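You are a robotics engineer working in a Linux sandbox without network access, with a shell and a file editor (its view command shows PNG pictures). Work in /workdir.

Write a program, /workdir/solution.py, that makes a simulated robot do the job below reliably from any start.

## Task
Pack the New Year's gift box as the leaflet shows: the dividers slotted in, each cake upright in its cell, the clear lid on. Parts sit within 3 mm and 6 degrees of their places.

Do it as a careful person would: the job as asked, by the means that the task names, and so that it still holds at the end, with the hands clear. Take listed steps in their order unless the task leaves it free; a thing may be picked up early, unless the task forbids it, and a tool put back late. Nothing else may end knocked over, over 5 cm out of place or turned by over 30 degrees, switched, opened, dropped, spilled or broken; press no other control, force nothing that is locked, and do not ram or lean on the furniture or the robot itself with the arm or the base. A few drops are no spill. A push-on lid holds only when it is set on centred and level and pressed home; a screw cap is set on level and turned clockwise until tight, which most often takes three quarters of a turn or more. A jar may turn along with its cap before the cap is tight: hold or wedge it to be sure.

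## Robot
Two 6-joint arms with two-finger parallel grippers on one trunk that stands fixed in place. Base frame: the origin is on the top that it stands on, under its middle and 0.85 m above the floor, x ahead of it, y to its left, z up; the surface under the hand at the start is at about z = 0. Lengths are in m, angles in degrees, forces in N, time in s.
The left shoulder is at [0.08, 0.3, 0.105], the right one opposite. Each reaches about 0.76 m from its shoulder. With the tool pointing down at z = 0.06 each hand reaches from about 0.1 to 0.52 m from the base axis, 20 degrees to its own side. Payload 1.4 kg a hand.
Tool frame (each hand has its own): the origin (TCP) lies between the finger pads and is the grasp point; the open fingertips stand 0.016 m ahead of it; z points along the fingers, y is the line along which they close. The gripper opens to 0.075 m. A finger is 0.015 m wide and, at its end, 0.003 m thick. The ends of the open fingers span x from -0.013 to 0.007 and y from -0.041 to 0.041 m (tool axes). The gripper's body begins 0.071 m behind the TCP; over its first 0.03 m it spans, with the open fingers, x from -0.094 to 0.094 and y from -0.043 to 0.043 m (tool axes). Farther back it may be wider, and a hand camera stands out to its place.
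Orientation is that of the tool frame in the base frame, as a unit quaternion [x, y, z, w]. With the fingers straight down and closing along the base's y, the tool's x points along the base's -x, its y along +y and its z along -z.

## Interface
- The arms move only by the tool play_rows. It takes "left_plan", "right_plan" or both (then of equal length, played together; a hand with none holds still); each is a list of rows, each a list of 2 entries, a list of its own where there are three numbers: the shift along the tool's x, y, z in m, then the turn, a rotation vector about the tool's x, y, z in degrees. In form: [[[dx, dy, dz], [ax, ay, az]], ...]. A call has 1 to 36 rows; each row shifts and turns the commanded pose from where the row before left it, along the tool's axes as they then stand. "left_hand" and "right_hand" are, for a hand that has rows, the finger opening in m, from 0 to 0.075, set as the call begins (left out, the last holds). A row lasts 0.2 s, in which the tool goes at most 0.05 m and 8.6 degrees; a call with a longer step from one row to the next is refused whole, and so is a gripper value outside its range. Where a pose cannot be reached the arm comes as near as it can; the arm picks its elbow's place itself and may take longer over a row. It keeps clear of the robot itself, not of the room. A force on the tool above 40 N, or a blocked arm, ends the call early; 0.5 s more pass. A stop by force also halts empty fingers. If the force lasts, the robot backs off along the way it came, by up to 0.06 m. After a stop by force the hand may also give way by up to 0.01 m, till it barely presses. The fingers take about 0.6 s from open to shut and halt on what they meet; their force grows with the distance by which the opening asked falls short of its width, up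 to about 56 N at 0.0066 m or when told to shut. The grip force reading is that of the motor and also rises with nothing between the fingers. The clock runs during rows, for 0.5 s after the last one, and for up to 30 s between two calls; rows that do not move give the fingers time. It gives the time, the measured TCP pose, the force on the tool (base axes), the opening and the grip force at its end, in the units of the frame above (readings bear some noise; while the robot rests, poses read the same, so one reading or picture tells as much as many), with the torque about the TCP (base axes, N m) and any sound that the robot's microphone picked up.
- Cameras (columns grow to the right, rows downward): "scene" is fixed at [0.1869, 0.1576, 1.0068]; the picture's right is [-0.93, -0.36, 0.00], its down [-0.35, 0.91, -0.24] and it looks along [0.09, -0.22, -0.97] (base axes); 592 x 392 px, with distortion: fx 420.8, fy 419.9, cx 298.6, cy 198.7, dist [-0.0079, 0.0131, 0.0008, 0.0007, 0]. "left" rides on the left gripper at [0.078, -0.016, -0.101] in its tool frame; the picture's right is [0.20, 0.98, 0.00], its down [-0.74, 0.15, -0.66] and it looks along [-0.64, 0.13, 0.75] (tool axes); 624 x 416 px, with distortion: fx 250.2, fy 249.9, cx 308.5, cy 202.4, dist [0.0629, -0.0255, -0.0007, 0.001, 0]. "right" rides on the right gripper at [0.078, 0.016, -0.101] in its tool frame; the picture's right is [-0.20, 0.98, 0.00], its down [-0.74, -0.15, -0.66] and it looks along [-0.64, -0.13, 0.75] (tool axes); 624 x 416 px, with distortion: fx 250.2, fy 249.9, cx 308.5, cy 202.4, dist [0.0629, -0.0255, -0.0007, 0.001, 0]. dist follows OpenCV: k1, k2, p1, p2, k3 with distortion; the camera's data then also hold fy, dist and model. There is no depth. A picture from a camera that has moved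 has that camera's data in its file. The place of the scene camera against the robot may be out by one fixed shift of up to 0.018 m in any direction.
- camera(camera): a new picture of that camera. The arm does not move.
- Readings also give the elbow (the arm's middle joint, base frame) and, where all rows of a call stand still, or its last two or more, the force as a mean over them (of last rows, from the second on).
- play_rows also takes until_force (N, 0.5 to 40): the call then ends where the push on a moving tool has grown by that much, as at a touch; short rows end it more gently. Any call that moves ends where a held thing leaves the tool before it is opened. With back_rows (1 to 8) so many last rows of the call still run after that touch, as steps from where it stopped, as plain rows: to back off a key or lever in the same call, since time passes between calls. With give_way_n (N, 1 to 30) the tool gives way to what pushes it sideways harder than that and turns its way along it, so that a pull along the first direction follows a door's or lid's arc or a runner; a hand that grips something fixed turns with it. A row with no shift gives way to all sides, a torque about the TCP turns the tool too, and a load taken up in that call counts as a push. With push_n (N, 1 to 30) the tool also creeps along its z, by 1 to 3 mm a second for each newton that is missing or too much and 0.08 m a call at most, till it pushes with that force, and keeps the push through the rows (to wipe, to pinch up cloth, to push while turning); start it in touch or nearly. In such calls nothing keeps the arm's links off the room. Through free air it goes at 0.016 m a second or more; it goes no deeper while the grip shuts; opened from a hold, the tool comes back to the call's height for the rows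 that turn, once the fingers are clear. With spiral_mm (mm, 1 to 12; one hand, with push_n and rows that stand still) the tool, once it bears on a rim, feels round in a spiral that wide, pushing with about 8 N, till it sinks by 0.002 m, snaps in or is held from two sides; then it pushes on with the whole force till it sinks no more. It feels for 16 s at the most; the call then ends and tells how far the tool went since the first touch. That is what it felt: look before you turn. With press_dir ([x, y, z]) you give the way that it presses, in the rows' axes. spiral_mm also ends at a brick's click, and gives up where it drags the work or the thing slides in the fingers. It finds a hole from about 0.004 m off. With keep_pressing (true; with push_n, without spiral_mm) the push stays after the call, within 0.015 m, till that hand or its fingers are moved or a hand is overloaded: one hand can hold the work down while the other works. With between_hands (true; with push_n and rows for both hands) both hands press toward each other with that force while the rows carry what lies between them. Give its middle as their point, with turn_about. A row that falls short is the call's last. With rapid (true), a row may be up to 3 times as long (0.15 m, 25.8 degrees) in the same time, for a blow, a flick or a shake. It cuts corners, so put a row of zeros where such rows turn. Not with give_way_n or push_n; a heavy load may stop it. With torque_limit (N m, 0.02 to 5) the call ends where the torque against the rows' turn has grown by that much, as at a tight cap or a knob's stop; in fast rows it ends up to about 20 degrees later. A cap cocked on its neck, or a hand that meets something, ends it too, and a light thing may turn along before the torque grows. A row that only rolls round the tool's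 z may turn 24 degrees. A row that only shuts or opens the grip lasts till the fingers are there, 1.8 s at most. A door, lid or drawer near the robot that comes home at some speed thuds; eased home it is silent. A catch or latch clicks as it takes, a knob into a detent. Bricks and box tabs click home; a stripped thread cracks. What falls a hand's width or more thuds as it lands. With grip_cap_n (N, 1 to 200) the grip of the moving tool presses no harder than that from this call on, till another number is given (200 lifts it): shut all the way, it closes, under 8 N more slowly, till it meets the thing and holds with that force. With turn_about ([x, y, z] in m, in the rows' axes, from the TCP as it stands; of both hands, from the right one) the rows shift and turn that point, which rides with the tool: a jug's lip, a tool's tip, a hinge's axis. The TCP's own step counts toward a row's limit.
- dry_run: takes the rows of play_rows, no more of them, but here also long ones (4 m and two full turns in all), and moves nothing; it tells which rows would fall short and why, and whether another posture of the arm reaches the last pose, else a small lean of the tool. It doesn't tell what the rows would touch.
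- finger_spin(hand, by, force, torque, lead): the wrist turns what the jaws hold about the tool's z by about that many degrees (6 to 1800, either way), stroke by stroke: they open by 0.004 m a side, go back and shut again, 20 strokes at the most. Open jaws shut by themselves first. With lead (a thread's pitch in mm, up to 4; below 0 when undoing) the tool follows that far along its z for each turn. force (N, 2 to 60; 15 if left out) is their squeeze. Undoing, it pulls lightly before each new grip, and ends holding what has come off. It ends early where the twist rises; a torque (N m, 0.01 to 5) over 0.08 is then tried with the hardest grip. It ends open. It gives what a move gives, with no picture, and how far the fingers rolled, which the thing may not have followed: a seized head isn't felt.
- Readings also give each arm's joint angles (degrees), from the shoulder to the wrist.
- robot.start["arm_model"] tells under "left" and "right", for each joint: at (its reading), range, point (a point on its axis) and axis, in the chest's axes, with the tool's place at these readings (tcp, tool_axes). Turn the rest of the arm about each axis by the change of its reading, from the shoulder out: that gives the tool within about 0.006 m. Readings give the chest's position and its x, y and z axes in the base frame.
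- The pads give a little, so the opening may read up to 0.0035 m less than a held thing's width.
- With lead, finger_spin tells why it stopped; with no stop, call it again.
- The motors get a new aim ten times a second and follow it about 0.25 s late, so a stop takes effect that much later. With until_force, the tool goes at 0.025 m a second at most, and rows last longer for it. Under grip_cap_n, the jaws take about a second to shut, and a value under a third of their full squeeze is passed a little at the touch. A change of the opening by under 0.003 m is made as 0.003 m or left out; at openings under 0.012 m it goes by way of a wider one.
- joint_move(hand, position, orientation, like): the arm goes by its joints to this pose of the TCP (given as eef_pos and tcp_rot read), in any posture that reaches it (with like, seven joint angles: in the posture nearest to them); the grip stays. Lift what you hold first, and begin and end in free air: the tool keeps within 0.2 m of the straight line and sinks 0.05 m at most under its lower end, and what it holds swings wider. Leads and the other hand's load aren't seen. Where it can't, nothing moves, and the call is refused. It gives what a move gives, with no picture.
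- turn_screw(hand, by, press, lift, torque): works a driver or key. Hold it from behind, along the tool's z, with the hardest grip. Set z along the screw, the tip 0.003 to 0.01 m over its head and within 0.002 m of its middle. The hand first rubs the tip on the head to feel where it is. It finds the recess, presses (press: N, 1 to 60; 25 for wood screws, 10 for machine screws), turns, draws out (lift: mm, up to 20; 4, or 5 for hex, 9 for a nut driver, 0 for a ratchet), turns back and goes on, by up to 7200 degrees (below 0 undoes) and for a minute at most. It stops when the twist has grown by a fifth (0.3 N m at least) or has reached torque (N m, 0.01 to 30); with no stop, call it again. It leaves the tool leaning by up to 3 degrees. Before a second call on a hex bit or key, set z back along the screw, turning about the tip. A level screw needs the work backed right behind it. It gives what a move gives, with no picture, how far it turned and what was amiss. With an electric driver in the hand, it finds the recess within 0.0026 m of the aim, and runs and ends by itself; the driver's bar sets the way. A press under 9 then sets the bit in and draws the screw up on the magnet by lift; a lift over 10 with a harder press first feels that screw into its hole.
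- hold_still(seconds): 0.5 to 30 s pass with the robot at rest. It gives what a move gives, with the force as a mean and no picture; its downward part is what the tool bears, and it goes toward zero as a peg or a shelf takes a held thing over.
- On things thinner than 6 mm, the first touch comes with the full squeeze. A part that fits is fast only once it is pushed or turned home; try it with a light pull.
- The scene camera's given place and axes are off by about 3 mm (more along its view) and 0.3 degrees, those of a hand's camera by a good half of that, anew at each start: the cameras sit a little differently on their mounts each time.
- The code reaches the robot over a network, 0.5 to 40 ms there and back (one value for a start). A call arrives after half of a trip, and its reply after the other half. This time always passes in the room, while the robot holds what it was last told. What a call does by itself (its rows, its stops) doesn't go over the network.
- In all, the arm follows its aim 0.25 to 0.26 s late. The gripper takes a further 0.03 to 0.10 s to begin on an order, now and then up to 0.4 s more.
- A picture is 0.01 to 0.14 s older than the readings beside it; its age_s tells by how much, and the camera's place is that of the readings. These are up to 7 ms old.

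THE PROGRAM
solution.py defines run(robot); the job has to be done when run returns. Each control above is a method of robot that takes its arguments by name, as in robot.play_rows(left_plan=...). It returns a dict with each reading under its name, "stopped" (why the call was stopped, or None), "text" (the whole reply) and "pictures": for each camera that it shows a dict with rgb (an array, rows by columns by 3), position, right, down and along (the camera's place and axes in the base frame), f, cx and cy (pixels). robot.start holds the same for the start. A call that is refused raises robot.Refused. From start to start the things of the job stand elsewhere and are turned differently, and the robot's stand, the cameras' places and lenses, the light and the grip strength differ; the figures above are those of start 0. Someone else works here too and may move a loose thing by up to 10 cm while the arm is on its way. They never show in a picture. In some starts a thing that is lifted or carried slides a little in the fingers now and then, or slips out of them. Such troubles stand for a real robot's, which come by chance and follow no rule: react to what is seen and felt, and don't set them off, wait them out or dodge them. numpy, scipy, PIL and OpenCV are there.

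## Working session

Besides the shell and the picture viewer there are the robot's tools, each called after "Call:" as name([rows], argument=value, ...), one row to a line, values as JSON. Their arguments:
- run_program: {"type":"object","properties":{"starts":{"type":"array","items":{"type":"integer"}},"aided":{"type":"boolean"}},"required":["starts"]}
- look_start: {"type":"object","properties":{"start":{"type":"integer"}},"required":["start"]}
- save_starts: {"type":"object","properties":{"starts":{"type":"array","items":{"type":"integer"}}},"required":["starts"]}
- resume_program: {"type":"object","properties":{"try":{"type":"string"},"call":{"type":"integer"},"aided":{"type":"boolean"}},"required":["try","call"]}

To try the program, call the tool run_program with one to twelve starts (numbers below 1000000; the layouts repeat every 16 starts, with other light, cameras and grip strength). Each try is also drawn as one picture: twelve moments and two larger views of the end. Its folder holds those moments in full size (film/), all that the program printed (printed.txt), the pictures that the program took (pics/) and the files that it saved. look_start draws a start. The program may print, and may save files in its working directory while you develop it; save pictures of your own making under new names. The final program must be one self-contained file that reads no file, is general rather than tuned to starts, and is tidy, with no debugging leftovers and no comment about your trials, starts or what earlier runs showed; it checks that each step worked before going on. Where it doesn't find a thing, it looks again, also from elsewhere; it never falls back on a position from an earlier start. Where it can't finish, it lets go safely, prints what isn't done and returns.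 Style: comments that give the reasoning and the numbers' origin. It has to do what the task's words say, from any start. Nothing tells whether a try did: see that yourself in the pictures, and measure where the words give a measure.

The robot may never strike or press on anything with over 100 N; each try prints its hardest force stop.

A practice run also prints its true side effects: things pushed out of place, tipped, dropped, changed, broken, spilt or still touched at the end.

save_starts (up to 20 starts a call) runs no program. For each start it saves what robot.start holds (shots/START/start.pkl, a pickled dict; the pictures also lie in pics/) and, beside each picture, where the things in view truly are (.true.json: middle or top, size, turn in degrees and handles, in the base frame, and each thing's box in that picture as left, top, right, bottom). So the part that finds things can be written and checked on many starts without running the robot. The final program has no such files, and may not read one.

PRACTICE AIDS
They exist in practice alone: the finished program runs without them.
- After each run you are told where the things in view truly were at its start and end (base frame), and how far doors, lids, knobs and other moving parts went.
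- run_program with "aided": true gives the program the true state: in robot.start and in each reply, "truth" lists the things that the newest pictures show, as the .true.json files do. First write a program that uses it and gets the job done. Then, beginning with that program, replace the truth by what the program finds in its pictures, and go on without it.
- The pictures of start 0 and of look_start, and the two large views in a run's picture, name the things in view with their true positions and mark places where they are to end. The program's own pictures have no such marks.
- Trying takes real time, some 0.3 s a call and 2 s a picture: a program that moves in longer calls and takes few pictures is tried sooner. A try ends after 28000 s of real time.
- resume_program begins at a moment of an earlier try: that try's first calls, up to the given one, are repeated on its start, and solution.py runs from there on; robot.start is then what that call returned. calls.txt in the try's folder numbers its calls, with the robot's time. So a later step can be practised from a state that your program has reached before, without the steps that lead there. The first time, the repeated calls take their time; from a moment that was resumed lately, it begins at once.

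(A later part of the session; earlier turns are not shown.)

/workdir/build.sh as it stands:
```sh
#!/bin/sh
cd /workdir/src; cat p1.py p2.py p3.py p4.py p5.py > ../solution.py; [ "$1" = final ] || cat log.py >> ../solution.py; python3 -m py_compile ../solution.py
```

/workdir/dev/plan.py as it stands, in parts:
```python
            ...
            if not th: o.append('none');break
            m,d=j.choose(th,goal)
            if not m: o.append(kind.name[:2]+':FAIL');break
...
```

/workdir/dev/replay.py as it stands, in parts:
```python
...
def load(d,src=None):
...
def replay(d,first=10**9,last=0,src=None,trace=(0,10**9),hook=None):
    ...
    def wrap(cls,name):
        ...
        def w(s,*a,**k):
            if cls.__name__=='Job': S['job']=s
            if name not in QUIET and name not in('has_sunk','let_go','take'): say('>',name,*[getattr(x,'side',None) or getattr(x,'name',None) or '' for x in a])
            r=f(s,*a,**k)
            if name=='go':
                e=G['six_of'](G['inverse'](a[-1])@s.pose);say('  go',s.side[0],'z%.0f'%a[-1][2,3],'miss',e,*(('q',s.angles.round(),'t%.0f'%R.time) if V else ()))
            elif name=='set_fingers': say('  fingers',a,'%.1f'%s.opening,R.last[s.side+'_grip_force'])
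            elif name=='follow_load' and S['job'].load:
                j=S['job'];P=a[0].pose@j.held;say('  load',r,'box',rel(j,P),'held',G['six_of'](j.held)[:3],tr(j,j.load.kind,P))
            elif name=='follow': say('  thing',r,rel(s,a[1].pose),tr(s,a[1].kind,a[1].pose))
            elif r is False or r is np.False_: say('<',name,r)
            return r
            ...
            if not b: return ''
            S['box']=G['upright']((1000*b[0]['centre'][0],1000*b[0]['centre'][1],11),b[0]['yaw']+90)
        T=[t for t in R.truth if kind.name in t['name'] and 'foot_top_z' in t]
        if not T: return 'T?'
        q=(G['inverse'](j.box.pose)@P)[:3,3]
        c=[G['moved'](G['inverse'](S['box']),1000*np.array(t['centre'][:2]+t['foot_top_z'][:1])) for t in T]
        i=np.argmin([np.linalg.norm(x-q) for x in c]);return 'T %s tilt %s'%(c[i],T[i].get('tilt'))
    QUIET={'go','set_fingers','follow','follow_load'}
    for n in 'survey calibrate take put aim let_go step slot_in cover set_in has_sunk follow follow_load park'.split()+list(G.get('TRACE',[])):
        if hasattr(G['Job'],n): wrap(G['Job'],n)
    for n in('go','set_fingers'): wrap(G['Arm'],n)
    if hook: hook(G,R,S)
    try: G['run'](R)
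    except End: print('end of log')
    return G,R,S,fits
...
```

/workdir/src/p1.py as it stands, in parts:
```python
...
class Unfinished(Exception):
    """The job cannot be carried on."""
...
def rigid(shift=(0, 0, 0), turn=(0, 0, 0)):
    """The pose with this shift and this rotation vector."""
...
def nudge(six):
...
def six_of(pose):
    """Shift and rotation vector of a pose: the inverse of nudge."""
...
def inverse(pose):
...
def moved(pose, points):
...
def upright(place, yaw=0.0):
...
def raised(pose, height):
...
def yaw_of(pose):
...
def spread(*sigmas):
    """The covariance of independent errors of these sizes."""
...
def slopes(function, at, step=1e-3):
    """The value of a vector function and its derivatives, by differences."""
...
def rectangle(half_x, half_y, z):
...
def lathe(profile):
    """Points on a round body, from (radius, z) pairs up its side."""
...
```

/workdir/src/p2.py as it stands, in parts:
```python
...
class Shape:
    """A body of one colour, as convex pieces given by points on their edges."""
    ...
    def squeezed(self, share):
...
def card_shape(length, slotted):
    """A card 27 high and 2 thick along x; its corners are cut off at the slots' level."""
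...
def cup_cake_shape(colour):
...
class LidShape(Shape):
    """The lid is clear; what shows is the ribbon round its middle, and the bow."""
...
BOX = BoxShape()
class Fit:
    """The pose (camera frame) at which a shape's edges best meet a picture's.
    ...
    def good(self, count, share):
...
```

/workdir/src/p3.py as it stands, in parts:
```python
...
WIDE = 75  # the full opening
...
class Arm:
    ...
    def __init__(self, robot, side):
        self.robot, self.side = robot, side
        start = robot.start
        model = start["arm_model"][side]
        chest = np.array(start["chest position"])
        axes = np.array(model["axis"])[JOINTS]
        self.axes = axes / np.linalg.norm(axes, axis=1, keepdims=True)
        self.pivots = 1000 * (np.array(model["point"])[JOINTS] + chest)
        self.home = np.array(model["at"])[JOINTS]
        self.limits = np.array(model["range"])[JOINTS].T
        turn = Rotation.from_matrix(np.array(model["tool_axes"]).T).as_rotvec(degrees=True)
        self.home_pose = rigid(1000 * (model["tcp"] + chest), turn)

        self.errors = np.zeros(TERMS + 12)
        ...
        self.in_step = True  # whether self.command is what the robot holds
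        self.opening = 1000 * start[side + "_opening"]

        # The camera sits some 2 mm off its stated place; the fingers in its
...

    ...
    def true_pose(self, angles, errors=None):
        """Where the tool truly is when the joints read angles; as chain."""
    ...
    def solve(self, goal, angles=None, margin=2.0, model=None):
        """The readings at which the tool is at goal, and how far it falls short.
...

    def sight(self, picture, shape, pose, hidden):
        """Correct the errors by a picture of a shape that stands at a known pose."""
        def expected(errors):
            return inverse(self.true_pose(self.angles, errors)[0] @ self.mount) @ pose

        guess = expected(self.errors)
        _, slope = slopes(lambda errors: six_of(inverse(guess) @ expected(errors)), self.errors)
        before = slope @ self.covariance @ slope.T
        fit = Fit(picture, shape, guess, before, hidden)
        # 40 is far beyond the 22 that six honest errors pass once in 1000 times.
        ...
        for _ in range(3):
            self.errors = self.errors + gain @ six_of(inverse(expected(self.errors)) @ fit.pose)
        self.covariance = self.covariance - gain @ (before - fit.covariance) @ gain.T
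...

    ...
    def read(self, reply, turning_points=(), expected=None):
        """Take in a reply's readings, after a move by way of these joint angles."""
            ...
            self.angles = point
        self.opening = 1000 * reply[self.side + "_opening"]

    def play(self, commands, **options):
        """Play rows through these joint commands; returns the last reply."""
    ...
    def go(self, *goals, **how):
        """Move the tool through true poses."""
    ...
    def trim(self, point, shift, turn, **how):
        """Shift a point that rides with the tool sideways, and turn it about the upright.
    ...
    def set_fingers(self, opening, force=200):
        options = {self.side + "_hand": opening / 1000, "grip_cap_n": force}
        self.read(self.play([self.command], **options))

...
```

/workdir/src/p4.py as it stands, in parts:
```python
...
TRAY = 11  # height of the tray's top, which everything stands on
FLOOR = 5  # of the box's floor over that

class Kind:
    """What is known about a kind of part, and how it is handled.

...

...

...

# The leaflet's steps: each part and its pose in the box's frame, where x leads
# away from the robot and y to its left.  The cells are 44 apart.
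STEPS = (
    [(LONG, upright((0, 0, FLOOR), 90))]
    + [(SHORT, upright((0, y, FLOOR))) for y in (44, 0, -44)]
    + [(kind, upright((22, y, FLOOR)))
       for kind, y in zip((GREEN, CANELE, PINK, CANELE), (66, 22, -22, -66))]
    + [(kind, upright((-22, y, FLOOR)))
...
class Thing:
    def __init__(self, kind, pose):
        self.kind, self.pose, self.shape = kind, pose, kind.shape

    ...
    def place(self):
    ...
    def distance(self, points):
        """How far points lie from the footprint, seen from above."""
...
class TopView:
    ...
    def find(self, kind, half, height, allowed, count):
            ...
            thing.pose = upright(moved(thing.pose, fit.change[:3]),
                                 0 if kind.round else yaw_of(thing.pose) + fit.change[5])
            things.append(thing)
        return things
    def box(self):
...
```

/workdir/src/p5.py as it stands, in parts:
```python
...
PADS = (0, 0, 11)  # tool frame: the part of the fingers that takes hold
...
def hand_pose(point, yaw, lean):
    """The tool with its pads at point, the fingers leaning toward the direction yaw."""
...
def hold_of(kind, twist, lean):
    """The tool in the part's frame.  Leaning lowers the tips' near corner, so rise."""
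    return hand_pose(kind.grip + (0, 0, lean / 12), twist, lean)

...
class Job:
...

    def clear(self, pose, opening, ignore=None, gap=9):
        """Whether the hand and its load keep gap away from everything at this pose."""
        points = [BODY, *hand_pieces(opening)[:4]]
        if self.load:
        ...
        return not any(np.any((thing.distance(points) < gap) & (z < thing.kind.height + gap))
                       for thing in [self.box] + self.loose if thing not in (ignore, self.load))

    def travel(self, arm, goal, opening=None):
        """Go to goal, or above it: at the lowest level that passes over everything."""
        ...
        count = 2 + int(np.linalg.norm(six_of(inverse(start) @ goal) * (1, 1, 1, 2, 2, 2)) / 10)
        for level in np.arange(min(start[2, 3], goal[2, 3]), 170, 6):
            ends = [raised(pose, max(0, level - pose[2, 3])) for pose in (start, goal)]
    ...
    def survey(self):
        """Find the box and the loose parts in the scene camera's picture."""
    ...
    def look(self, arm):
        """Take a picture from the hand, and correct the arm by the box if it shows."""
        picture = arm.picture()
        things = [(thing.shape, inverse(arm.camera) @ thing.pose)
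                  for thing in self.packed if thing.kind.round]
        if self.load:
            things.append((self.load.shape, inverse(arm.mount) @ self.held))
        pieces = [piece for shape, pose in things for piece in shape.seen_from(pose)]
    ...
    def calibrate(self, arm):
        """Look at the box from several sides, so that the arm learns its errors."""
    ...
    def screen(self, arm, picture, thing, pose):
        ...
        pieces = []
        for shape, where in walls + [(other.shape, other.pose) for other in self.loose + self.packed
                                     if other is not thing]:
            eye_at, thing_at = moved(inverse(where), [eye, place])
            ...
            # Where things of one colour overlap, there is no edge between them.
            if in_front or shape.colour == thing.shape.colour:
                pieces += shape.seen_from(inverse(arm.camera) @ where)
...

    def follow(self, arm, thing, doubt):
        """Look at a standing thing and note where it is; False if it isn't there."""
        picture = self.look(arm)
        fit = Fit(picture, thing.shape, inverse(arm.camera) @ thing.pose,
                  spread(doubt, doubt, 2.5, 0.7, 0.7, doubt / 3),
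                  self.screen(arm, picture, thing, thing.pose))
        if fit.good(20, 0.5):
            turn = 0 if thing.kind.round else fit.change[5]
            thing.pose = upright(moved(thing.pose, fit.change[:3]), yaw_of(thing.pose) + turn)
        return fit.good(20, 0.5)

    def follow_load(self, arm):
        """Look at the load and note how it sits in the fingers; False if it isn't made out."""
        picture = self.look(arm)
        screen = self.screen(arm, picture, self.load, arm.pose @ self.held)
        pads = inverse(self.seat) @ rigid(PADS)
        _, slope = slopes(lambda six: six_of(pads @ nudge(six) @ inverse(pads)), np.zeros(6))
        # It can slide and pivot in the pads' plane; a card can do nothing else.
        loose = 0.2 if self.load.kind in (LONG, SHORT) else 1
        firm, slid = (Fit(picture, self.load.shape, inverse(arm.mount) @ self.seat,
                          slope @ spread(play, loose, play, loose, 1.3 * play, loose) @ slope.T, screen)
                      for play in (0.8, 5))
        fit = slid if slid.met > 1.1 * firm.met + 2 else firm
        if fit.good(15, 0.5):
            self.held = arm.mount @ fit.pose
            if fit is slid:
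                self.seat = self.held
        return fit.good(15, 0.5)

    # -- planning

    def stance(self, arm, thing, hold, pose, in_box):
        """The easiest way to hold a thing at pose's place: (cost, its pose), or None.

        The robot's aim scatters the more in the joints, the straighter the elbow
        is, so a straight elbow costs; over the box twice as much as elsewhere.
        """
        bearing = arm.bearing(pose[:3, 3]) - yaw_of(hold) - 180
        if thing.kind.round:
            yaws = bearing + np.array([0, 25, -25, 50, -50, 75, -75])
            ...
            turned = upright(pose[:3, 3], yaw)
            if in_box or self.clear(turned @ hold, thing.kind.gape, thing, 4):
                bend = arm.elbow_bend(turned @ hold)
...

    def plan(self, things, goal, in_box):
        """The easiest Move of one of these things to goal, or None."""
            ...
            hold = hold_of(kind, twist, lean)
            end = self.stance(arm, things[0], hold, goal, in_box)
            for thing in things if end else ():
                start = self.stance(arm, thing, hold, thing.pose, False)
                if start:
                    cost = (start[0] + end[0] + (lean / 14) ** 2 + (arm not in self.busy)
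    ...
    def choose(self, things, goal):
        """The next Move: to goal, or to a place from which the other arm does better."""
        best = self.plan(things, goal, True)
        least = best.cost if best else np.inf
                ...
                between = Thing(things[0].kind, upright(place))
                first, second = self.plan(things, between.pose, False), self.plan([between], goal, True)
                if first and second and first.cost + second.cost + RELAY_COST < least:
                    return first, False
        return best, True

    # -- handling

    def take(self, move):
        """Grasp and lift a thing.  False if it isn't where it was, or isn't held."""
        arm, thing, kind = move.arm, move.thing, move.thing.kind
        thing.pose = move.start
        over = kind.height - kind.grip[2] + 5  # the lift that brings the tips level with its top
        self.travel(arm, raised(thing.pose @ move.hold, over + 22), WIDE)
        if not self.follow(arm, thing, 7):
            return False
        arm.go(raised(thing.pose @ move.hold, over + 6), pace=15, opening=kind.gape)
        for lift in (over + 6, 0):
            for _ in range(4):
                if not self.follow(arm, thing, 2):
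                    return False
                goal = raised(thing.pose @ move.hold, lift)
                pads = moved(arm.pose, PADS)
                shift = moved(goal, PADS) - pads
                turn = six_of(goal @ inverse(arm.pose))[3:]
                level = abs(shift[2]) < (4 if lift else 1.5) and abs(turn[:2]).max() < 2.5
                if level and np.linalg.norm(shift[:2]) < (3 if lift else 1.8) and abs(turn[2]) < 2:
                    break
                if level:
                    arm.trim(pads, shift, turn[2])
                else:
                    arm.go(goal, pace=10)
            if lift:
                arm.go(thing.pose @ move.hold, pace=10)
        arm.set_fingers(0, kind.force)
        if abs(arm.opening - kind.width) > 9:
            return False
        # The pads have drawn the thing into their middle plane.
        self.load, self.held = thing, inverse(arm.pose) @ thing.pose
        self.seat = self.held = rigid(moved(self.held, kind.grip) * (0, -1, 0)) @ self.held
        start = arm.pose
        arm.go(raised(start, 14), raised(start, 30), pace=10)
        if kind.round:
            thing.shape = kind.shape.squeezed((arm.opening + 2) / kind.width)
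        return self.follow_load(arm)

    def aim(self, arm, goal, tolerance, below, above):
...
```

View /workdir/v/a.png

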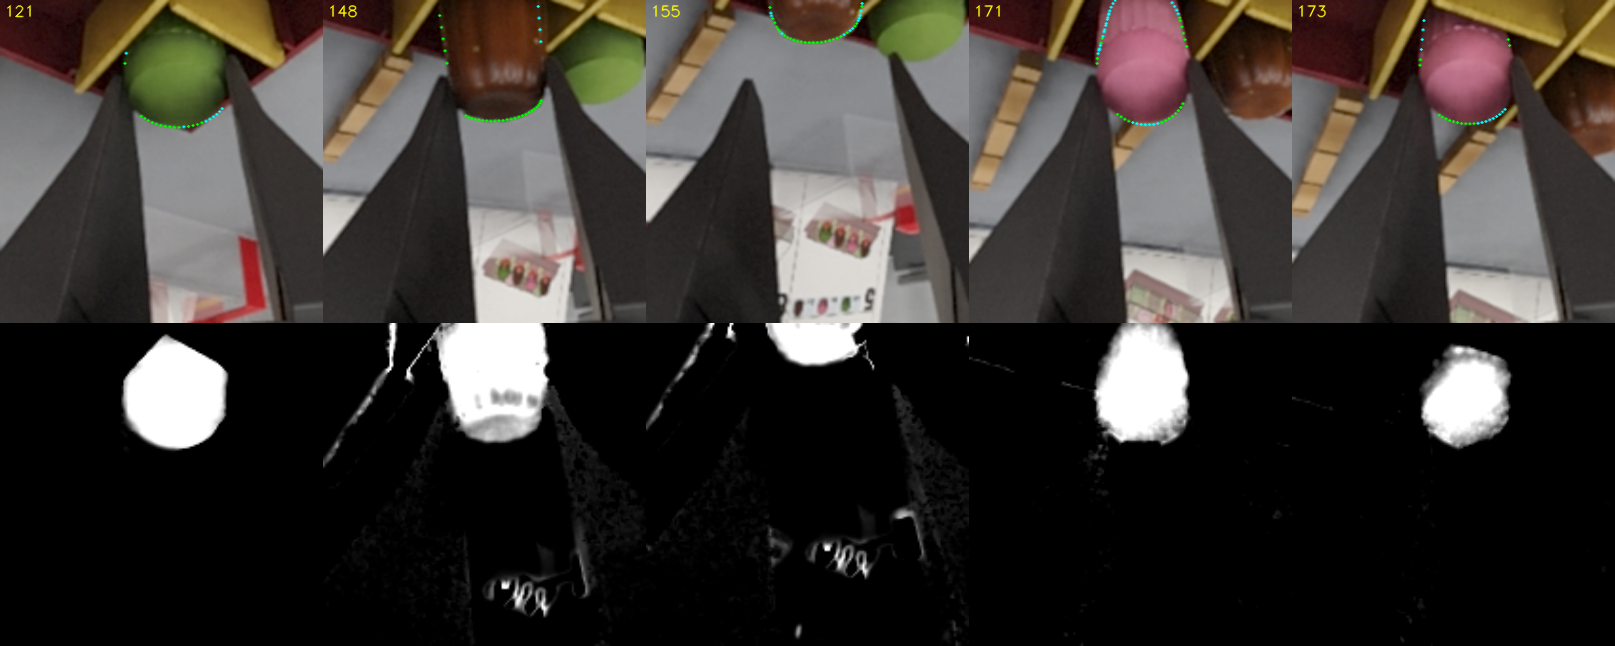

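```bash
cd /workdir && python3 - <<'E'
import re
def sub(f,a,b,n=1):
    s=open(f).read();assert a in s,(f,a);open(f,'w').write(s.replace(a,b,n))
p='src/p3.py'
sub(p,'''        self.opening = 1000 * start[side + "_opening"]
''','''        self.opening, self.squeeze = 1000 * start[side + "_opening"], 0
''')
sub(p,'''        self.opening = 1000 * reply[self.side + "_opening"]
''','''        self.opening = 1000 * reply[self.side + "_opening"]
        self.squeeze = reply[self.side + "_grip_force"]
''')
sub(p,'''        options = {self.side + "_hand": opening / 1000, "grip_cap_n": force}''','''        options = {self.side + "_hand": min(opening, WIDE) / 1000, "grip_cap_n": force}''')
sub(p,'''    def sight(self, picture, shape, pose, hidden):
        """Correct the errors by a picture of a shape that stands at a known pose."""
        def expected(errors):
            return inverse(self.true_pose(self.angles, errors)[0] @ self.mount) @ pose

        guess = expected(self.errors)
        _, slope = slopes(lambda errors: six_of(inverse(guess) @ expected(errors)), self.errors)
        before = slope @ self.covariance @ slope.T
''','''    def expect(self, pose):
        """A pose in the camera's frame, and how it is nudged by each of the errors."""
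        def seen(errors):
            return inverse(self.true_pose(self.angles, errors)[0] @ self.mount) @ pose

        guess = seen(self.errors)
        return guess, slopes(lambda errors: six_of(inverse(guess) @ seen(errors)), self.errors)[1]

    def sight(self, picture, shape, pose, hidden):
        """Correct the errors by a picture of a shape that stands at a known pose."""
        guess, slope = self.expect(pose)
        before = slope @ self.covariance @ slope.T
''')
sub(p,'''six_of(inverse(expected(self.errors)) @ fit.pose)''','''six_of(inverse(pose) @ self.camera @ fit.pose)''')
p='src/p4.py'
s=open(p).read()
a=s.index('class Kind:');b=s.index("# The leaflet's steps")
s=s[:a]+'''class Kind(NamedTuple):
    """What is known about a kind of part, and how it is handled."""
    name: str
    shape: Shape
    gripped: Shape  # its shape between the fingers
    half: tuple  # its footprint: a rectangle,
    radius: float  # widened by this much all round
    height: float
    grip: tuple  # the point between the pads, in its own frame
    width: float  # the opening at which the pads hold it
    force: float  # the squeeze
    gape: float  # the opening to come at it with

    @property
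    def round(self):
        return self.radius > 0

    @property
    def foot(self):
        return rectangle(*np.add(self.half, 0.7 * self.radius), 0)


def cake_kind(name, shape, squeezed, width):
    # In its cell a cake stands 11 above the dividers; the fingertips, 5 below
    # the pads' middle, stay over those.  It is held with half of the 7 N that dent it.
    return Kind(name, shape, shape.squeezed(squeezed), (0, 0), 16.5, 38, (0, 0, 33), width, 3.3, 54)


def divider_kind(name, length, slotted):
    # Held 65 from its near end, that end is right under the camera, and the
    # fingers come down in the middle of a cell.  In the rack the cards are 32 apart.
    shape = card_shape(length, slotted)
    return Kind(name, shape, shape, (length / 2, 1), 0, 27, (65 - length / 2, 0, 20), 2, 30, 22)


LONG = divider_kind("long divider", 174, 27)
SHORT = divider_kind("short divider", 86, 0)
GREEN = cake_kind("green tea cake", cup_cake_shape("green"), 0.95, 29.2)
PINK = cake_kind("strawberry cake", cup_cake_shape("pink"), 0.95, 29.2)
CANELE = cake_kind("canele", Shape("brown", [lathe([(16.2, 0), (13.8, 32.4), (12.8, 35.6)])]), 1, 28.7)
LID = Kind("lid", LidShape(), LidShape(), (51.5, 95.5), 0, 66, (0, 0, 53), 27, 10, 56)
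GIFT_BOX = Kind("box", BOX, BOX, (52.5, 96.5), 0, 43, (0, 0, 0), 0, 0, 0)  # as high as its cakes

'''+s[b:]
s=s.replace("self.kind, self.pose, self.shape = kind, pose, kind.shape","self.kind, self.pose = kind, pose")
open(p,'w').write(s)

p='src/p5.py'
sub(p,"hand_pose(kind.grip + (0, 0, lean / 12), twist, lean)","hand_pose(np.add(kind.grip, (0, 0, lean / 12)), twist, lean)")
sub(p,'''    def clear(self, pose, opening, ignore=None, gap=9):
        """Whether the hand and its load keep gap away from everything at this pose."""
''','''    def clear(self, pose, opening, ignore=(), gap=9):
        """Whether the hand and its load keep gap away from everything at this pose."""
        for arm in self.arms:
            # The robot won't bring a hand's camera within about 90 of an arm's foot.
            offset = (pose @ arm.mount)[:3, 3] - arm.pivots[0] * (1, 1, 0)
            if np.linalg.norm(offset[:2]) < 100 and offset[2] < 210:
                return False
''')
sub(p,'''for thing in [self.box] + self.loose if thing not in (ignore, self.load))''','''for thing in [self.box] + self.loose if thing not in (*ignore, self.load))''')
sub(p,'''        for level in np.arange(min(start[2, 3], goal[2, 3]), 170, 6):''','''        lowest = min(start[2, 3], goal[2, 3])
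        if self.load:
            # Whatever may have been moved meanwhile, only the lid's bow is over 45 high.
            lowest = max(lowest, (upright((0, 0, TRAY + 50)) @ inverse(self.held))[2, 3])
        for level in np.arange(lowest, 170, 6):''')
sub(p,'''        things = [(thing.shape, inverse(arm.camera) @ thing.pose)''','''        things = [(thing.kind.shape, inverse(arm.camera) @ thing.pose)''')
sub(p,"things.append((self.load.shape,","things.append((self.load.kind.gripped,")
sub(p,'''walls + [(other.shape, other.pose) for other in self.loose + self.packed
                                     if other is not thing]:''','''walls + [(other.kind.shape, other.pose)
                                     for other in self.loose + self.packed if other is not thing]:''')
sub(p,"shape.colour == thing.shape.colour","shape.colour == thing.kind.shape.colour")
s=open(p).read()
a=s.index('    def follow(self, arm');b=s.index("    # -- planning")
s=s[:a]+'''    def follow(self, arm, thing, doubt):
        """Look at a standing thing and note where it is; False if it isn't there."""
        picture = self.look(arm)
        height = TRAY + FLOOR * (self.box.distance(thing.place) == 0)
        level = raised(thing.pose, height - thing.place[2])
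        guess, slope = arm.expect(level)
        before = slope @ arm.covariance @ slope.T + spread(doubt, doubt, 0.5, 0.3, 0.3, doubt / 3)
        fit = Fit(picture, thing.kind.shape, guess, before, self.screen(arm, picture, thing, level))
        if fit.good(20, 0.5):
            turn = 0 if thing.kind.round else fit.change[5]
            thing.pose = upright(moved(level, fit.change[:3]), yaw_of(level) + turn)
        return fit.good(20, 0.5)

    def follow_load(self, arm):
        """Look at the load and note how it sits in the fingers; False if it isn't made out."""
        picture = self.look(arm)
        screen = self.screen(arm, picture, self.load, arm.pose @ self.held)
        pads = inverse(self.seat) @ rigid(PADS)
        _, slope = slopes(lambda six: six_of(pads @ nudge(six) @ inverse(pads)), np.zeros(6))
        # It can slide and pivot in the pads' plane; a card can do nothing else.
        loose = 0.2 if self.load.kind in (LONG, SHORT) else 1
        firm, slid = (Fit(picture, self.load.kind.gripped, inverse(arm.mount) @ self.seat,
                          slope @ spread(play, loose, play, loose, 1.3 * play, loose) @ slope.T, screen)
                      for play in (0.8, 5))
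        # The freer fit scatters by about 1 mm and 1 degree: a slide is well beyond that.
        slide = np.linalg.solve(slope, slid.change)
        beyond = np.linalg.norm(slide[:3]) > 3 or abs(slide[4]) > 2.5 / loose ** 0.3 * 0.62
        if beyond and slid.good(25, 0.6) and slid.met > firm.met:
            self.seat = self.held = arm.mount @ slid.pose
        elif firm.good(15, 0.5):
            self.held = arm.mount @ firm.pose
        else:
            return False
        return True

'''.replace("2.5 / loose ** 0.3 * 0.62","(4 if self.load.kind.round else 2.5)")+s[b:]
s=s.replace('''    def stance(self, arm, thing, hold, pose, in_box):''','''    def stance(self, arm, thing, hold, pose):''')
s=s.replace('''        bearing = arm.bearing(pose[:3, 3]) - yaw_of(hold) - 180
''','''        in_box = self.box.distance(pose[:3, 3]) == 0
        bearing = arm.bearing(pose[:3, 3]) - yaw_of(hold) - 180
''')
s=s.replace('''            if in_box or self.clear(turned @ hold, thing.kind.gape, thing, 4):''','''            if self.clear(turned @ hold, thing.kind.gape, [thing] + [self.box] * int(in_box), 4):''')
s=s.replace("def plan(self, things, goal, in_box):","def plan(self, things, goal):").replace("hold, goal, in_box)","hold, goal)").replace("thing.pose, False)\n                if start","thing.pose)\n                if start")
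s=s.replace("self.plan(things, goal, True)","self.plan(things, goal)").replace("self.plan(things, between.pose, False), self.plan([between], goal, True)","self.plan(things, between.pose), self.plan([between], goal)")
s=s.replace('''                    return first, False
        return best, True''','''                    return first
        return best''')
a=s.index('    # -- handling')
s=s[:a]+'''    # -- handling

    def take(self, move):
        """Grasp and lift a thing.  False if it isn't where it was, or isn't held."""
        arm, thing, kind = move.arm, move.thing, move.thing.kind
        thing.pose = move.start
        # Between its neighbours in the box, a cake leaves 6 mm a side for the fingers.
        gape = min(kind.gape, 41) if kind.round and self.box.distance(thing.place) == 0 else kind.gape
        over = kind.height - kind.grip[2] + 5  # the lift that brings the tips level with its top
        self.travel(arm, raised(thing.pose @ move.hold, over + 22), WIDE)
        if not self.follow(arm, thing, 7):
            return False
        arm.go(raised(thing.pose @ move.hold, over + 6), pace=15, opening=gape)
        for lift in (over + 6, 0):
            for _ in range(4):
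                if not self.follow(arm, thing, 2):
                    return False
                goal = raised(thing.pose @ move.hold, lift)
                pads = moved(arm.pose, PADS)
                shift = moved(goal, PADS) - pads
                turn = six_of(goal @ inverse(arm.pose))[3:]
                level = abs(shift[2]) < (4 if lift else 1.5) and abs(turn[:2]).max() < 2.5
                if level and np.linalg.norm(shift[:2]) < (3 if lift else 1.8) and abs(turn[2]) < 2:
                    break
                if level:
                    arm.trim(pads, shift, turn[2])
                else:
                    arm.go(goal, pace=10)
            if lift:
                arm.go(thing.pose @ move.hold, pace=10)
        if not self.close_on(arm, kind):
            return False
        # The pads have drawn the thing into their middle plane.
        self.load, self.held = thing, inverse(arm.pose) @ thing.pose
        self.seat = self.held = rigid(moved(self.held, kind.grip) * (0, -1, 0)) @ self.held
        start = arm.pose
        arm.go(raised(start, 14), raised(start, 30), pace=10)
        self.follow_load(arm)
        return True

    def close_on(self, arm, kind):
        """Close the fingers with the kind's force; False if they don't meet its width."""
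        if not kind.round:
            arm.set_fingers(0, kind.force)
            return abs(arm.opening - kind.width) < 8
        # The cap on the force is passed at the touch, so for a cake the opening
        # that is asked sets the force: 8.5 N for each mm short of the cake's width.
        ask = kind.width - kind.force / 8.5
        for _ in range(4):
            arm.set_fingers(ask, 4)
            if arm.squeeze > 0.6 * kind.force:
                return arm.opening < 36
            # Steps under 3 mm aren't made, so open before closing a little farther.
            arm.set_fingers(ask + 4)
            ask -= 0.5
        return False

    def aim(self, arm, goal, tolerance, below, above):
        """Bring the load's foot to goal, looking again after each step."""
        kind = self.load.kind
        for attempt in range(9):
            self.follow_load(arm)
            pose = arm.pose @ self.held
            off = moved(inverse(goal) @ pose, kind.foot) - kind.foot
            turn = six_of(goal @ inverse(pose))[3:]
            level = -below < off[:, 2].min() and off[:, 2].max() < above and abs(turn[:2]).max() < 3.5
            miss = np.linalg.norm(off[:, :2].mean(0)) if kind.round else abs(off[:, :2]).max()
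            if level and miss < tolerance * (1 + attempt / 10):
                return True
            if level and miss < 5:
                arm.trim(pose[:3, 3], goal[:3, 3] - pose[:3, 3], turn[2] * (not kind.round), touching=True)
            else:
                arm.go(goal @ inverse(self.held), pace=12)
        return False

    def carry(self, arm, *poses, **how):
        """Move the load through these poses."""
        arm.go(*(pose @ inverse(self.held) for pose in poses), **how)

    def lower(self, arm, *poses, slack):
        """Lower the load through poses; False if a corner of it stays slack above the last."""
        self.carry(arm, *poses, pace=5, touching=True)
        self.follow_load(arm)
        return moved(inverse(poses[-1]) @ arm.pose @ self.held, self.load.kind.foot)[:, 2].max() < slack

    def slot_in(self, arm, goal):
        """Put a divider into its grooves.  The box's rim is 22 above its floor."""
        if self.load.kind is SHORT:
            entered = (self.aim(arm, raised(goal, 34), 1.1, 4.5, 6)
                       and self.lower(arm, raised(goal, 12), slack=7))
        else:
            # Its lower corners are square, with 1 mm to spare, and the grooves
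            # are 3.5 deep.  So the near corner goes in first, halfway out of its
            # groove, and is drawn against the wall while the far one follows.
            def tilted(along, height, tilt):
                return goal @ rigid((along - 87, 0, height), (0, -tilt, 0)) @ rigid((87, 0, 0))

            entered = (self.aim(arm, tilted(0.8, 29, 5), 1.0, 4, 6)
                       and self.lower(arm, tilted(0.8, 14.5, 5), slack=5.5)
                       and self.lower(arm, tilted(-3.5, 14, 5), tilted(-3.5, 11, 0), slack=8))
        return entered and self.lower(arm, raised(goal, -3), slack=6.5)

    def cover(self, arm, goal):
        """Put the lid on."""
        if not self.aim(arm, raised(goal, 42), 1.5, 4, 6):
            return False
        self.carry(arm, raised(goal, 27), pace=6, touching=True)
        return (self.aim(arm, raised(goal, 27), 1.1, 4, 5)
                and self.lower(arm, raised(goal, 9), slack=7)
                and self.lower(arm, raised(goal, -4), slack=7.5))

    def set_in(self, arm, goal):
        """Stand a cake in its cell."""
        if not (self.aim(arm, raised(goal, 34), 2, 5, 6) and self.lower(arm, raised(goal, 16), slack=6)):
            return False
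        self.carry(arm, raised(goal, 1.5), pace=6, touching=True)
        return self.aim(arm, raised(goal, 1), 1.2, 4, 2.5)

    def set_down(self, arm, goal):
        """Stand the load on the tray."""
        return self.lower(arm, raised(goal, 10), raised(goal, -1), slack=7)

    def put(self, arm, goal):
        """Set the load down at goal and let go.  False if that didn't come about."""
        thing, kind = self.load, self.load.kind
        way = self.cover if kind is LID else self.set_in if kind.round else self.slot_in
        if self.box.distance(goal[:3, 3]) > 0:
            way = self.set_down
        self.travel(arm, raised(goal, 42 if kind is LID else 36) @ inverse(self.held))
        for _ in range(5):
            if way(arm, goal):
                thing.pose = goal
                self.let_go(arm)
                return True
            print("put again", kind.name)
            self.carry(arm, raised(arm.pose @ self.held, 15), raised(goal, 42), pace=10)
        return False

    def let_go(self, arm):
        """Open by 5 mm a side, which the next cake leaves room for, and rise."""
        self.load = None
        arm.set_fingers(max(arm.opening + 11, 14))
        start = arm.pose
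        arm.go(raised(start, 15), raised(start, 30), pace=10)

    def step(self, kind, slot):
        goal = self.box.pose @ slot
        things = []
        for _ in range(8):
            if not things:
                self.survey()
                things = [thing for thing in self.loose if thing.kind is kind]
            if not things:
                print("none seen", kind.name)
                continue
            move = self.choose(things, goal)
            things = []
            if move is None:
                raise Unfinished(f"no arm can bring a {kind.name} to its place")
            if move.arm not in self.calibrated:
                self.calibrate(move.arm)
            try:
                if not self.take(move):
                    print("take failed", kind.name, bool(self.load))
                    self.let_go(move.arm)
                    continue
                if not self.put(move.arm, move.goal):
                    raise Unfinished("put failed")
            except Halted as reason:
                print("halted", kind.name, reason)
                self.look(move.arm)
                self.let_go(move.arm)
                continue
            if self.box.distance(move.thing.place) == 0:
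                seen = kind is LID or self.follow(move.arm, move.thing, 2)
                miss = move.thing.place - goal[:3, 3]
                print(kind.name, seen, miss.round(1))
                if np.linalg.norm(miss[:2]) < 2.3 or not kind.round:
                    self.packed.append(move.thing)
                    return
                things = [move.thing]
        raise Unfinished(f"a {kind.name} could not be packed")


RELAY_COST = 10


def run(robot):
    job = Job(robot)
    try:
        job.survey()
        for kind, slot in STEPS:
            job.step(kind, slot)
        job.survey()
    except (Unfinished, Halted) as reason:
        print("Not done:", reason)
'''
open(p,'w').write(s)
p='dev/plan.py'
sub(p,"m,d=j.choose(th,goal)","m=j.choose(th,goal);d=m and j.box.distance(m.goal[:3,3])==0")
sub('dev/replay.py',"'has_sunk','let_go'","'lower','let_go'");sub('dev/replay.py',"set_in has_sunk","set_in lower")
E
./build.sh && grep -n "kind is\|kind in" src/p5.py | head -20; cd dev && python3 plan.py 0 1 4 8 14
```

```text
176:        loose = 0.2 if self.load.kind in (LONG, SHORT) else 1
218:        twists = (0, 20, -20, 40, -40, 60, -60) if kind is LID else (0,)
338:        if self.load.kind is SHORT:
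376:        way = self.cover if kind is LID else self.set_in if kind.round else self.slot_in
379:        self.travel(arm, raised(goal, 42 if kind is LID else 36) @ inverse(self.held))
402:                things = [thing for thing in self.loose if thing.kind is kind]
425:                seen = kind is LID or self.follow(move.arm, move.thing, 2)
0 lo:R0/88/124 sh:R0/106/110 sh:R0/98/116 sh:R0/90/121 gr:R16/79/117 ca:R16/68/124 st:R8/70/122 ca:R24/71/139 ca:L16/107/69 st:R24/69/137 ca:R32/64/145 gr:R16/75/138 li:R32/65/139t40 2s
1 lo:R0/78/117 sh:R0/97/101 sh:R0/88/108 sh:R0/79/114 gr:L16/124/75 ca:L24/121/76 st:R16/76/123 ca:R32/72/142 ca:L16/117/85 st:L16/130/71 ca:L24/110/71 gr:R24/78/139 li:L32/79/82t-40 2s
4 lo:R16/66/117 sh:R0/84/90 sh:R8/79/105 sh:R16/73/118 gr:L16/129/80 ca:L24/126/80 st:R24/69/123 ca:R32/59/135 ca:L8/117/75 st:L16/135/74 ca:L24/118/73 gr:R32/75/141 li:L24/73/73t-60 2s
8 lo:R24/66/118 sh:R0/77/83 sh:R8/73/100 sh:R0/77/98 gr:L8/130/81 ca:L16/128/80 st:L24/143/80 ca:L32/133/79 ca:L0/119/77 st:R32/80/130 ca:L16/121/72 gr:R32/69/139 li:L16/78/72t-60 2s
14 lo:R24/65/117 sh:R8/81/90 sh:R8/70/98 sh:R0/76/97 gr:L8/131/85 ca:L16/128/85 st:L24/143/85 ca:L24/125/70 ca:L0/119/82 st:R32/78/128 ca:L16/120/78 gr:R32/66/138 li:L16/78/77t-60 2s
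```

Call:
run_program(starts=[0,1,4,8,14,19], aided=true)

```text
start 0: the program ran to its end; ended at 138 s after 93 calls; force stops 0; side effects: none; picture: runs/010_start0/film.png
truly, at the start (base frame, m): long divider middle [0.434, -0.23, 0.025], turned -101.0 degrees; short divider middle [0.403, -0.224, 0.025], turned -101.0 degrees; short divider middle [0.371, -0.218, 0.025], turned -101.0 degrees; short divider middle [0.34, -0.211, 0.025], turned -101.0 degrees; green tea cake middle [0.278, 0.082, 0.03], turned -11.0 degrees; canele middle [0.416, 0.119, 0.03], turned -11.0 degrees; strawberry cake middle [0.476, -0.274, 0.03], turned -11.0 degrees; canele middle [0.353, 0.132, 0.03], turned -11.0 degrees; canele middle [0.404, 0.057, 0.03], turned -11.0 degrees; strawberry cake middle [0.29, 0.144, 0.03], turned -11.0 degrees; canele middle [0.341, 0.07, 0.03], turned -11.0 degrees; green tea cake middle [0.492, -0.196, 0.03], turned -11.0 degrees; gift box lid middle [0.503, 0.001, 0.044], turned -101.0 degrees; shop scale tare button middle [0.456, 0.25, 0.064], slid to -0.0 (shut 0.0, open 0.002); rusk pouch middle [0.288, -0.405, 0.011], turned -103.0 degrees; gift box middle [0.261, -0.18, 0.025], turned -101.0 degrees
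truly, at the end (base frame, m): long divider middle [0.26, -0.181, 0.03], turned -102.0 degrees; short divider middle [0.259, -0.181, 0.03], turned 168.0 degrees; short divider middle [0.269, -0.138, 0.03], turned 168.0 degrees; short divider middle [0.34, -0.211, 0.025], turned -101.0 degrees; green tea cake middle [0.278, 0.082, 0.03], turned -11.0 degrees; canele middle [0.416, 0.119, 0.03], turned -11.0 degrees; strawberry cake middle [0.476, -0.274, 0.03], turned -11.0 degrees; canele middle [0.353, 0.132, 0.03], turned -11.0 degrees; canele middle [0.404, 0.057, 0.03], turned -11.0 degrees; strawberry cake middle [0.29, 0.144, 0.03], turned -11.0 degrees; canele middle [0.341, 0.07, 0.03], turned -11.0 degrees; green tea cake middle [0.492, -0.196, 0.03], turned -11.0 degrees; gift box lid middle [0.503, 0.001, 0.044], turned -101.0 degrees; rusk pouch middle [0.288, -0.405, 0.011], turned -103.0 degrees; rusk pouch middle [0.266, -0.518, 0.011], turned -98.0 degrees; gift box middle [0.26, -0.181, 0.025], turned -102.0 degrees
truly, parts that move: shop scale tare button slides from 0 (shut) to 2 (open) mm: -0 at the start, -0 to -0 on the way, -0 at the end
long divider True [ 0.6 -0.1  0.1]
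short divider True [-0.2 -0.7  0. ]
short divider True [-0.3 -0.4 -0. ]
none seen short divider
none seen short divider
none seen short divider
none seen short divider
none seen short divider
none seen short divider
none seen short divider
none seen short divider
Not done: a short divider could not be packed

start 1: the program ran to its end; ended at 127 s after 88 calls; force stops 0; side effects: none; picture: runs/010_start1/film.png
truly, at the start (base frame, m): long divider middle [0.441, -0.178, 0.025], turned -96.0 degrees; short divider middle [0.409, -0.175, 0.025], turned -96.0 degrees; short divider middle [0.377, -0.171, 0.025], turned -96.0 degrees; short divider middle [0.345, -0.168, 0.025], turned -96.0 degrees; green tea cake middle [0.257, 0.119, 0.03], turned -6.0 degrees; canele middle [0.391, 0.168, 0.03], turned -6.0 degrees; strawberry cake middle [0.487, -0.218, 0.03], turned -6.0 degrees; canele middle [0.327, 0.175, 0.03], turned -6.0 degrees; canele middle [0.384, 0.105, 0.03], turned -6.0 degrees; strawberry cake middle [0.263, 0.181, 0.03], turned -6.0 degrees; canele middle [0.321, 0.112, 0.03], turned -6.0 degrees; green tea cake middle [0.495, -0.139, 0.03], turned -6.0 degrees; gift box lid middle [0.488, 0.058, 0.044], turned -96.0 degrees; shop scale tare button middle [0.418, 0.302, 0.064], slid to -0.0 (shut 0.0, open 0.002); rusk pouch middle [0.311, -0.366, 0.011], turned -98.0 degrees; shop scale middle [0.568, 0.346, 0.21], turned -96.0 degrees
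truly, at the end (base frame, m): long divider middle [0.263, -0.145, 0.03], turned -96.0 degrees; short divider middle [0.263, -0.145, 0.03], turned -6.0 degrees; short divider middle [0.268, -0.102, 0.03], turned 174.0 degrees; short divider middle [0.345, -0.168, 0.025], turned -96.0 degrees; green tea cake middle [0.257, 0.119, 0.03], turned -6.0 degrees; canele middle [0.391, 0.168, 0.03], turned -6.0 degrees; strawberry cake middle [0.487, -0.218, 0.03], turned -6.0 degrees; canele middle [0.327, 0.175, 0.03], turned -6.0 degrees; canele middle [0.384, 0.105, 0.03], turned -6.0 degrees; strawberry cake middle [0.264, 0.181, 0.03], turned -6.0 degrees; canele middle [0.321, 0.112, 0.03], turned -6.0 degrees; green tea cake middle [0.495, -0.139, 0.03], turned -6.0 degrees; gift box lid middle [0.488, 0.058, 0.044], turned -96.0 degrees; rusk pouch middle [0.311, -0.366, 0.011], turned -98.0 degrees; rusk pouch middle [0.299, -0.48, 0.011], turned -93.0 degrees; shop scale tare button middle [0.418, 0.302, 0.064], slid to -0.0 (shut 0.0, open 0.002)
truly, parts that move: shop scale tare button slides from 0 (shut) to 2 (open) mm: -0 at the start, -0 to -0 on the way, -0 at the end
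long divider True [ 0.9 -0.2  0.1]
short divider True [ 0.  -0.8  0.1]
short divider True [ 0.  -0.4  0. ]
Not done: no arm can bring a short divider to its place

start 4: the program ran to its end; ended at 160 s after 114 calls; force stops 0; side effects: none; picture: runs/010_start4/film.png
truly, at the start (base frame, m): long divider middle [0.476, -0.107, 0.025], turned -87.0 degrees; short divider middle [0.444, -0.108, 0.025], turned -87.0 degrees; short divider middle [0.412, -0.11, 0.025], turned -87.0 degrees; short divider middle [0.38, -0.112, 0.025], turned -87.0 degrees; green tea cake middle [0.247, 0.157, 0.03], turned 3.0 degrees; canele middle [0.371, 0.227, 0.03], turned 3.0 degrees; strawberry cake middle [0.528, -0.139, 0.03], turned 3.0 degrees; canele middle [0.307, 0.223, 0.03], turned 3.0 degrees; canele middle [0.375, 0.164, 0.03], turned 3.0 degrees; strawberry cake middle [0.243, 0.22, 0.03], turned 3.0 degrees; canele middle [0.311, 0.161, 0.03], turned 3.0 degrees; green tea cake middle [0.523, -0.059, 0.03], turned 3.0 degrees; gift box lid middle [0.484, 0.134, 0.044], turned -87.0 degrees; shop scale tare button middle [0.377, 0.364, 0.064], slid to -0.0 (shut 0.0, open 0.002); rusk pouch middle [0.378, -0.313, 0.011], turned -89.0 degrees; rusk pouch middle [0.384, -0.427, 0.011], turned -84.0 degrees
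truly, at the end (base frame, m): long divider middle [0.296, -0.102, 0.03], turned -87.0 degrees; short divider middle [0.296, -0.101, 0.03], turned -177.0 degrees; short divider middle [0.293, -0.058, 0.03], turned -177.0 degrees; short divider middle [0.38, -0.112, 0.025], turned -87.0 degrees; green tea cake middle [0.247, 0.157, 0.03], turned 3.0 degrees; canele middle [0.371, 0.227, 0.03], turned 3.0 degrees; strawberry cake middle [0.528, -0.139, 0.03], turned 3.0 degrees; canele middle [0.307, 0.223, 0.03], turned 3.0 degrees; canele middle [0.375, 0.164, 0.03], turned 3.0 degrees; strawberry cake middle [0.243, 0.22, 0.03], turned 3.0 degrees; canele middle [0.311, 0.161, 0.03], turned 3.0 degrees; green tea cake middle [0.523, -0.059, 0.03], turned 3.0 degrees; gift box lid middle [0.484, 0.134, 0.044], turned -87.0 degrees; shop scale tare button middle [0.377, 0.364, 0.064], slid to -0.0 (shut 0.0, open 0.002); rusk pouch middle [0.378, -0.313, 0.011], turned -89.0 degrees; rusk pouch middle [0.384, -0.427, 0.011], turned -84.0 degrees
truly, parts that move: shop scale tare button slides from 0 (shut) to 2 (open) mm: -0 at the start, -0 to -0 on the way, -0 at the end
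put again long divider
long divider True [ 0.7 -0.4  0.2]
short divider True [-0.4 -0.6  0. ]
short divider True [ 0.3 -0.4 -0. ]
none seen short divider
none seen short divider
none seen short divider
none seen short divider
none seen short divider
none seen short divider
none seen short divider
none seen short divider
Not done: a short divider could not be packed

start 8: the program ran to its end; ended at 150 s after 102 calls; force stops 0; side effects: none; picture: runs/010_start8/film.png
truly, at the start (base frame, m): long divider middle [0.48, -0.06, 0.025], turned -83.0 degrees; short divider middle [0.448, -0.064, 0.025], turned -83.0 degrees; short divider middle [0.417, -0.068, 0.025], turned -83.0 degrees; short divider middle [0.385, -0.072, 0.025], turned -83.0 degrees; green tea cake middle [0.234, 0.188, 0.03], turned 7.0 degrees; canele middle [0.354, 0.266, 0.03], turned 7.0 degrees; strawberry cake middle [0.534, -0.089, 0.03], turned 7.0 degrees; canele middle [0.29, 0.258, 0.03], turned 7.0 degrees; canele middle [0.361, 0.203, 0.03], turned 7.0 degrees; strawberry cake middle [0.226, 0.25, 0.03], turned 7.0 degrees; canele middle [0.298, 0.196, 0.03], turned 7.0 degrees; green tea cake middle [0.524, -0.009, 0.03], turned 7.0 degrees; gift box lid middle [0.473, 0.181, 0.044], turned -83.0 degrees; rusk pouch middle [0.396, -0.272, 0.011], turned -85.0 degrees; shop scale tare button middle [0.35, 0.403, 0.064], slid to -0.0 (shut 0.0, open 0.002); rusk pouch middle [0.41, -0.386, 0.011], turned -80.0 degrees
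truly, at the end (base frame, m): long divider middle [0.299, -0.068, 0.03], turned -83.0 degrees; short divider middle [0.299, -0.068, 0.03], turned 7.0 degrees; short divider middle [0.416, -0.068, 0.025], turned -83.0 degrees; short divider middle [0.293, -0.024, 0.03], turned -173.0 degrees; green tea cake middle [0.234, 0.188, 0.03], turned 7.0 degrees; canele middle [0.354, 0.266, 0.03], turned 7.0 degrees; strawberry cake middle [0.534, -0.089, 0.03], turned 7.0 degrees; canele middle [0.29, 0.258, 0.03], turned 7.0 degrees; canele middle [0.361, 0.203, 0.03], turned 7.0 degrees; strawberry cake middle [0.226, 0.25, 0.03], turned 7.0 degrees; canele middle [0.298, 0.196, 0.03], turned 7.0 degrees; green tea cake middle [0.524, -0.009, 0.03], turned 7.0 degrees; gift box lid middle [0.473, 0.181, 0.044], turned -83.0 degrees; shop scale tare button middle [0.35, 0.403, 0.064], slid to -0.0 (shut 0.0, open 0.002); rusk pouch middle [0.41, -0.386, 0.011], turned -80.0 degrees; rusk pouch middle [0.396, -0.272, 0.011], turned -85.0 degrees
truly, parts that move: shop scale tare button slides from 0 (shut) to 2 (open) mm: -0 at the start, -0 to -0 on the way, -0 at the end
long divider True [0.3 0.7 0.2]
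short divider True [ 0.  -0.6 -0. ]
short divider True [ 0.4 -0.5  0. ]
none seen short divider
none seen short divider
none seen short divider
none seen short divider
none seen short divider
none seen short divider
none seen short divider
none seen short divider
Not done: a short divider could not be packed

start 14: the program ran to its end; ended at 149 s after 97 calls; force stops 0; side effects: none; picture: runs/010_start14/film.png
truly, at the start (base frame, m): long divider middle [0.471, -0.063, 0.025], turned -83.0 degrees; short divider middle [0.439, -0.067, 0.025], turned -83.0 degrees; short divider middle [0.407, -0.071, 0.025], turned -83.0 degrees; short divider middle [0.375, -0.074, 0.025], turned -83.0 degrees; green tea cake middle [0.227, 0.187, 0.03], turned 7.0 degrees; canele middle [0.347, 0.264, 0.03], turned 7.0 degrees; strawberry cake middle [0.524, -0.092, 0.03], turned 7.0 degrees; canele middle [0.283, 0.256, 0.03], turned 7.0 degrees; canele middle [0.354, 0.201, 0.03], turned 7.0 degrees; strawberry cake middle [0.22, 0.249, 0.03], turned 7.0 degrees; canele middle [0.29, 0.194, 0.03], turned 7.0 degrees; green tea cake middle [0.515, -0.013, 0.03], turned 7.0 degrees; gift box lid middle [0.465, 0.178, 0.044], turned -83.0 degrees; rusk pouch middle [0.385, -0.275, 0.011], turned -85.0 degrees; shop scale tare button middle [0.345, 0.4, 0.064], slid to -0.0 (shut 0.0, open 0.002); rusk pouch middle [0.398, -0.388, 0.011], turned -80.0 degrees
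truly, at the end (base frame, m): long divider middle [0.29, -0.07, 0.03], turned -84.0 degrees; short divider middle [0.29, -0.07, 0.03], turned 7.0 degrees; short divider middle [0.285, -0.026, 0.03], turned -173.0 degrees; short divider middle [0.375, -0.074, 0.025], turned -83.0 degrees; green tea cake middle [0.227, 0.187, 0.03], turned 7.0 degrees; canele middle [0.347, 0.264, 0.03], turned 7.0 degrees; strawberry cake middle [0.524, -0.092, 0.03], turned 7.0 degrees; canele middle [0.283, 0.256, 0.03], turned 7.0 degrees; canele middle [0.354, 0.201, 0.03], turned 7.0 degrees; strawberry cake middle [0.22, 0.249, 0.03], turned 7.0 degrees; canele middle [0.29, 0.194, 0.03], turned 7.0 degrees; green tea cake middle [0.515, -0.013, 0.03], turned 7.0 degrees; gift box lid middle [0.465, 0.178, 0.044], turned -83.0 degrees; shop scale tare button middle [0.345, 0.4, 0.064], slid to -0.0 (shut 0.0, open 0.002); rusk pouch middle [0.398, -0.388, 0.011], turned -80.0 degrees; rusk pouch middle [0.385, -0.275, 0.011], turned -85.0 degrees
truly, parts that move: shop scale tare button slides from 0 (shut) to 2 (open) mm: -0 at the start, -0 to -0 on the way, -0 at the end
long divider True [ 0.5 -0.1  0.2]
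short divider True [-0.2 -0.5 -0. ]
short divider True [ 0.8 -0.4  0. ]
none seen short divider
none seen short divider
none seen short divider
none seen short divider
none seen short divider
none seen short divider
none seen short divider
none seen short divider
Not done: a short divider could not be packed

start 19: the program ran to its end; ended at 138 s after 90 calls; force stops 0; side effects: none; picture: runs/010_start19/film.png
truly, at the start (base frame, m): long divider middle [0.449, -0.171, 0.025], turned -95.0 degrees; short divider middle [0.417, -0.168, 0.025], turned -95.0 degrees; short divider middle [0.385, -0.165, 0.025], turned -95.0 degrees; short divider middle [0.353, -0.163, 0.025], turned -95.0 degrees; green tea cake middle [0.259, 0.123, 0.03], turned -5.0 degrees; canele middle [0.392, 0.174, 0.03], turned -5.0 degrees; strawberry cake middle [0.495, -0.21, 0.03], turned -5.0 degrees; canele middle [0.328, 0.18, 0.03], turned -5.0 degrees; canele middle [0.387, 0.111, 0.03], turned -5.0 degrees; strawberry cake middle [0.265, 0.185, 0.03], turned -5.0 degrees; canele middle [0.323, 0.117, 0.03], turned -5.0 degrees; green tea cake middle [0.502, -0.13, 0.03], turned -5.0 degrees; gift box lid middle [0.491, 0.066, 0.044], turned -95.0 degrees; shop scale tare button middle [0.417, 0.309, 0.064], slid to -0.0 (shut 0.0, open 0.002); rusk pouch middle [0.323, -0.361, 0.011], turned -97.0 degrees; shop scale middle [0.565, 0.356, 0.21], turned -95.0 degrees
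truly, at the end (base frame, m): long divider middle [0.27, -0.141, 0.03], turned -95.0 degrees; short divider middle [0.27, -0.142, 0.03], turned 175.0 degrees; short divider middle [0.273, -0.098, 0.03], turned 175.0 degrees; short divider middle [0.353, -0.163, 0.025], turned -95.0 degrees; green tea cake middle [0.259, 0.122, 0.03], turned -5.0 degrees; canele middle [0.392, 0.174, 0.03], turned -5.0 degrees; strawberry cake middle [0.495, -0.21, 0.03], turned -5.0 degrees; canele middle [0.328, 0.18, 0.03], turned -5.0 degrees; canele middle [0.387, 0.111, 0.03], turned -5.0 degrees; strawberry cake middle [0.265, 0.185, 0.03], turned -5.0 degrees; canele middle [0.323, 0.117, 0.03], turned -5.0 degrees; green tea cake middle [0.502, -0.13, 0.03], turned -5.0 degrees; gift box lid middle [0.491, 0.066, 0.044], turned -95.0 degrees; rusk pouch middle [0.323, -0.361, 0.011], turned -97.0 degrees; rusk pouch middle [0.313, -0.475, 0.011], turned -92.0 degrees; shop scale tare button middle [0.417, 0.309, 0.064], slid to -0.0 (shut 0.0, open 0.002)
truly, parts that move: shop scale tare button slides from 0 (shut) to 2 (open) mm: -0 at the start, -0 to -0 on the way, -0 at the end
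long divider True [0.8 0.8 0. ]
short divider True [-0.4 -0.6  0. ]
short divider True [-0.  -0.3  0.1]
none seen short divider
none seen short divider
Not done: no arm can bring a short divider to its place
```

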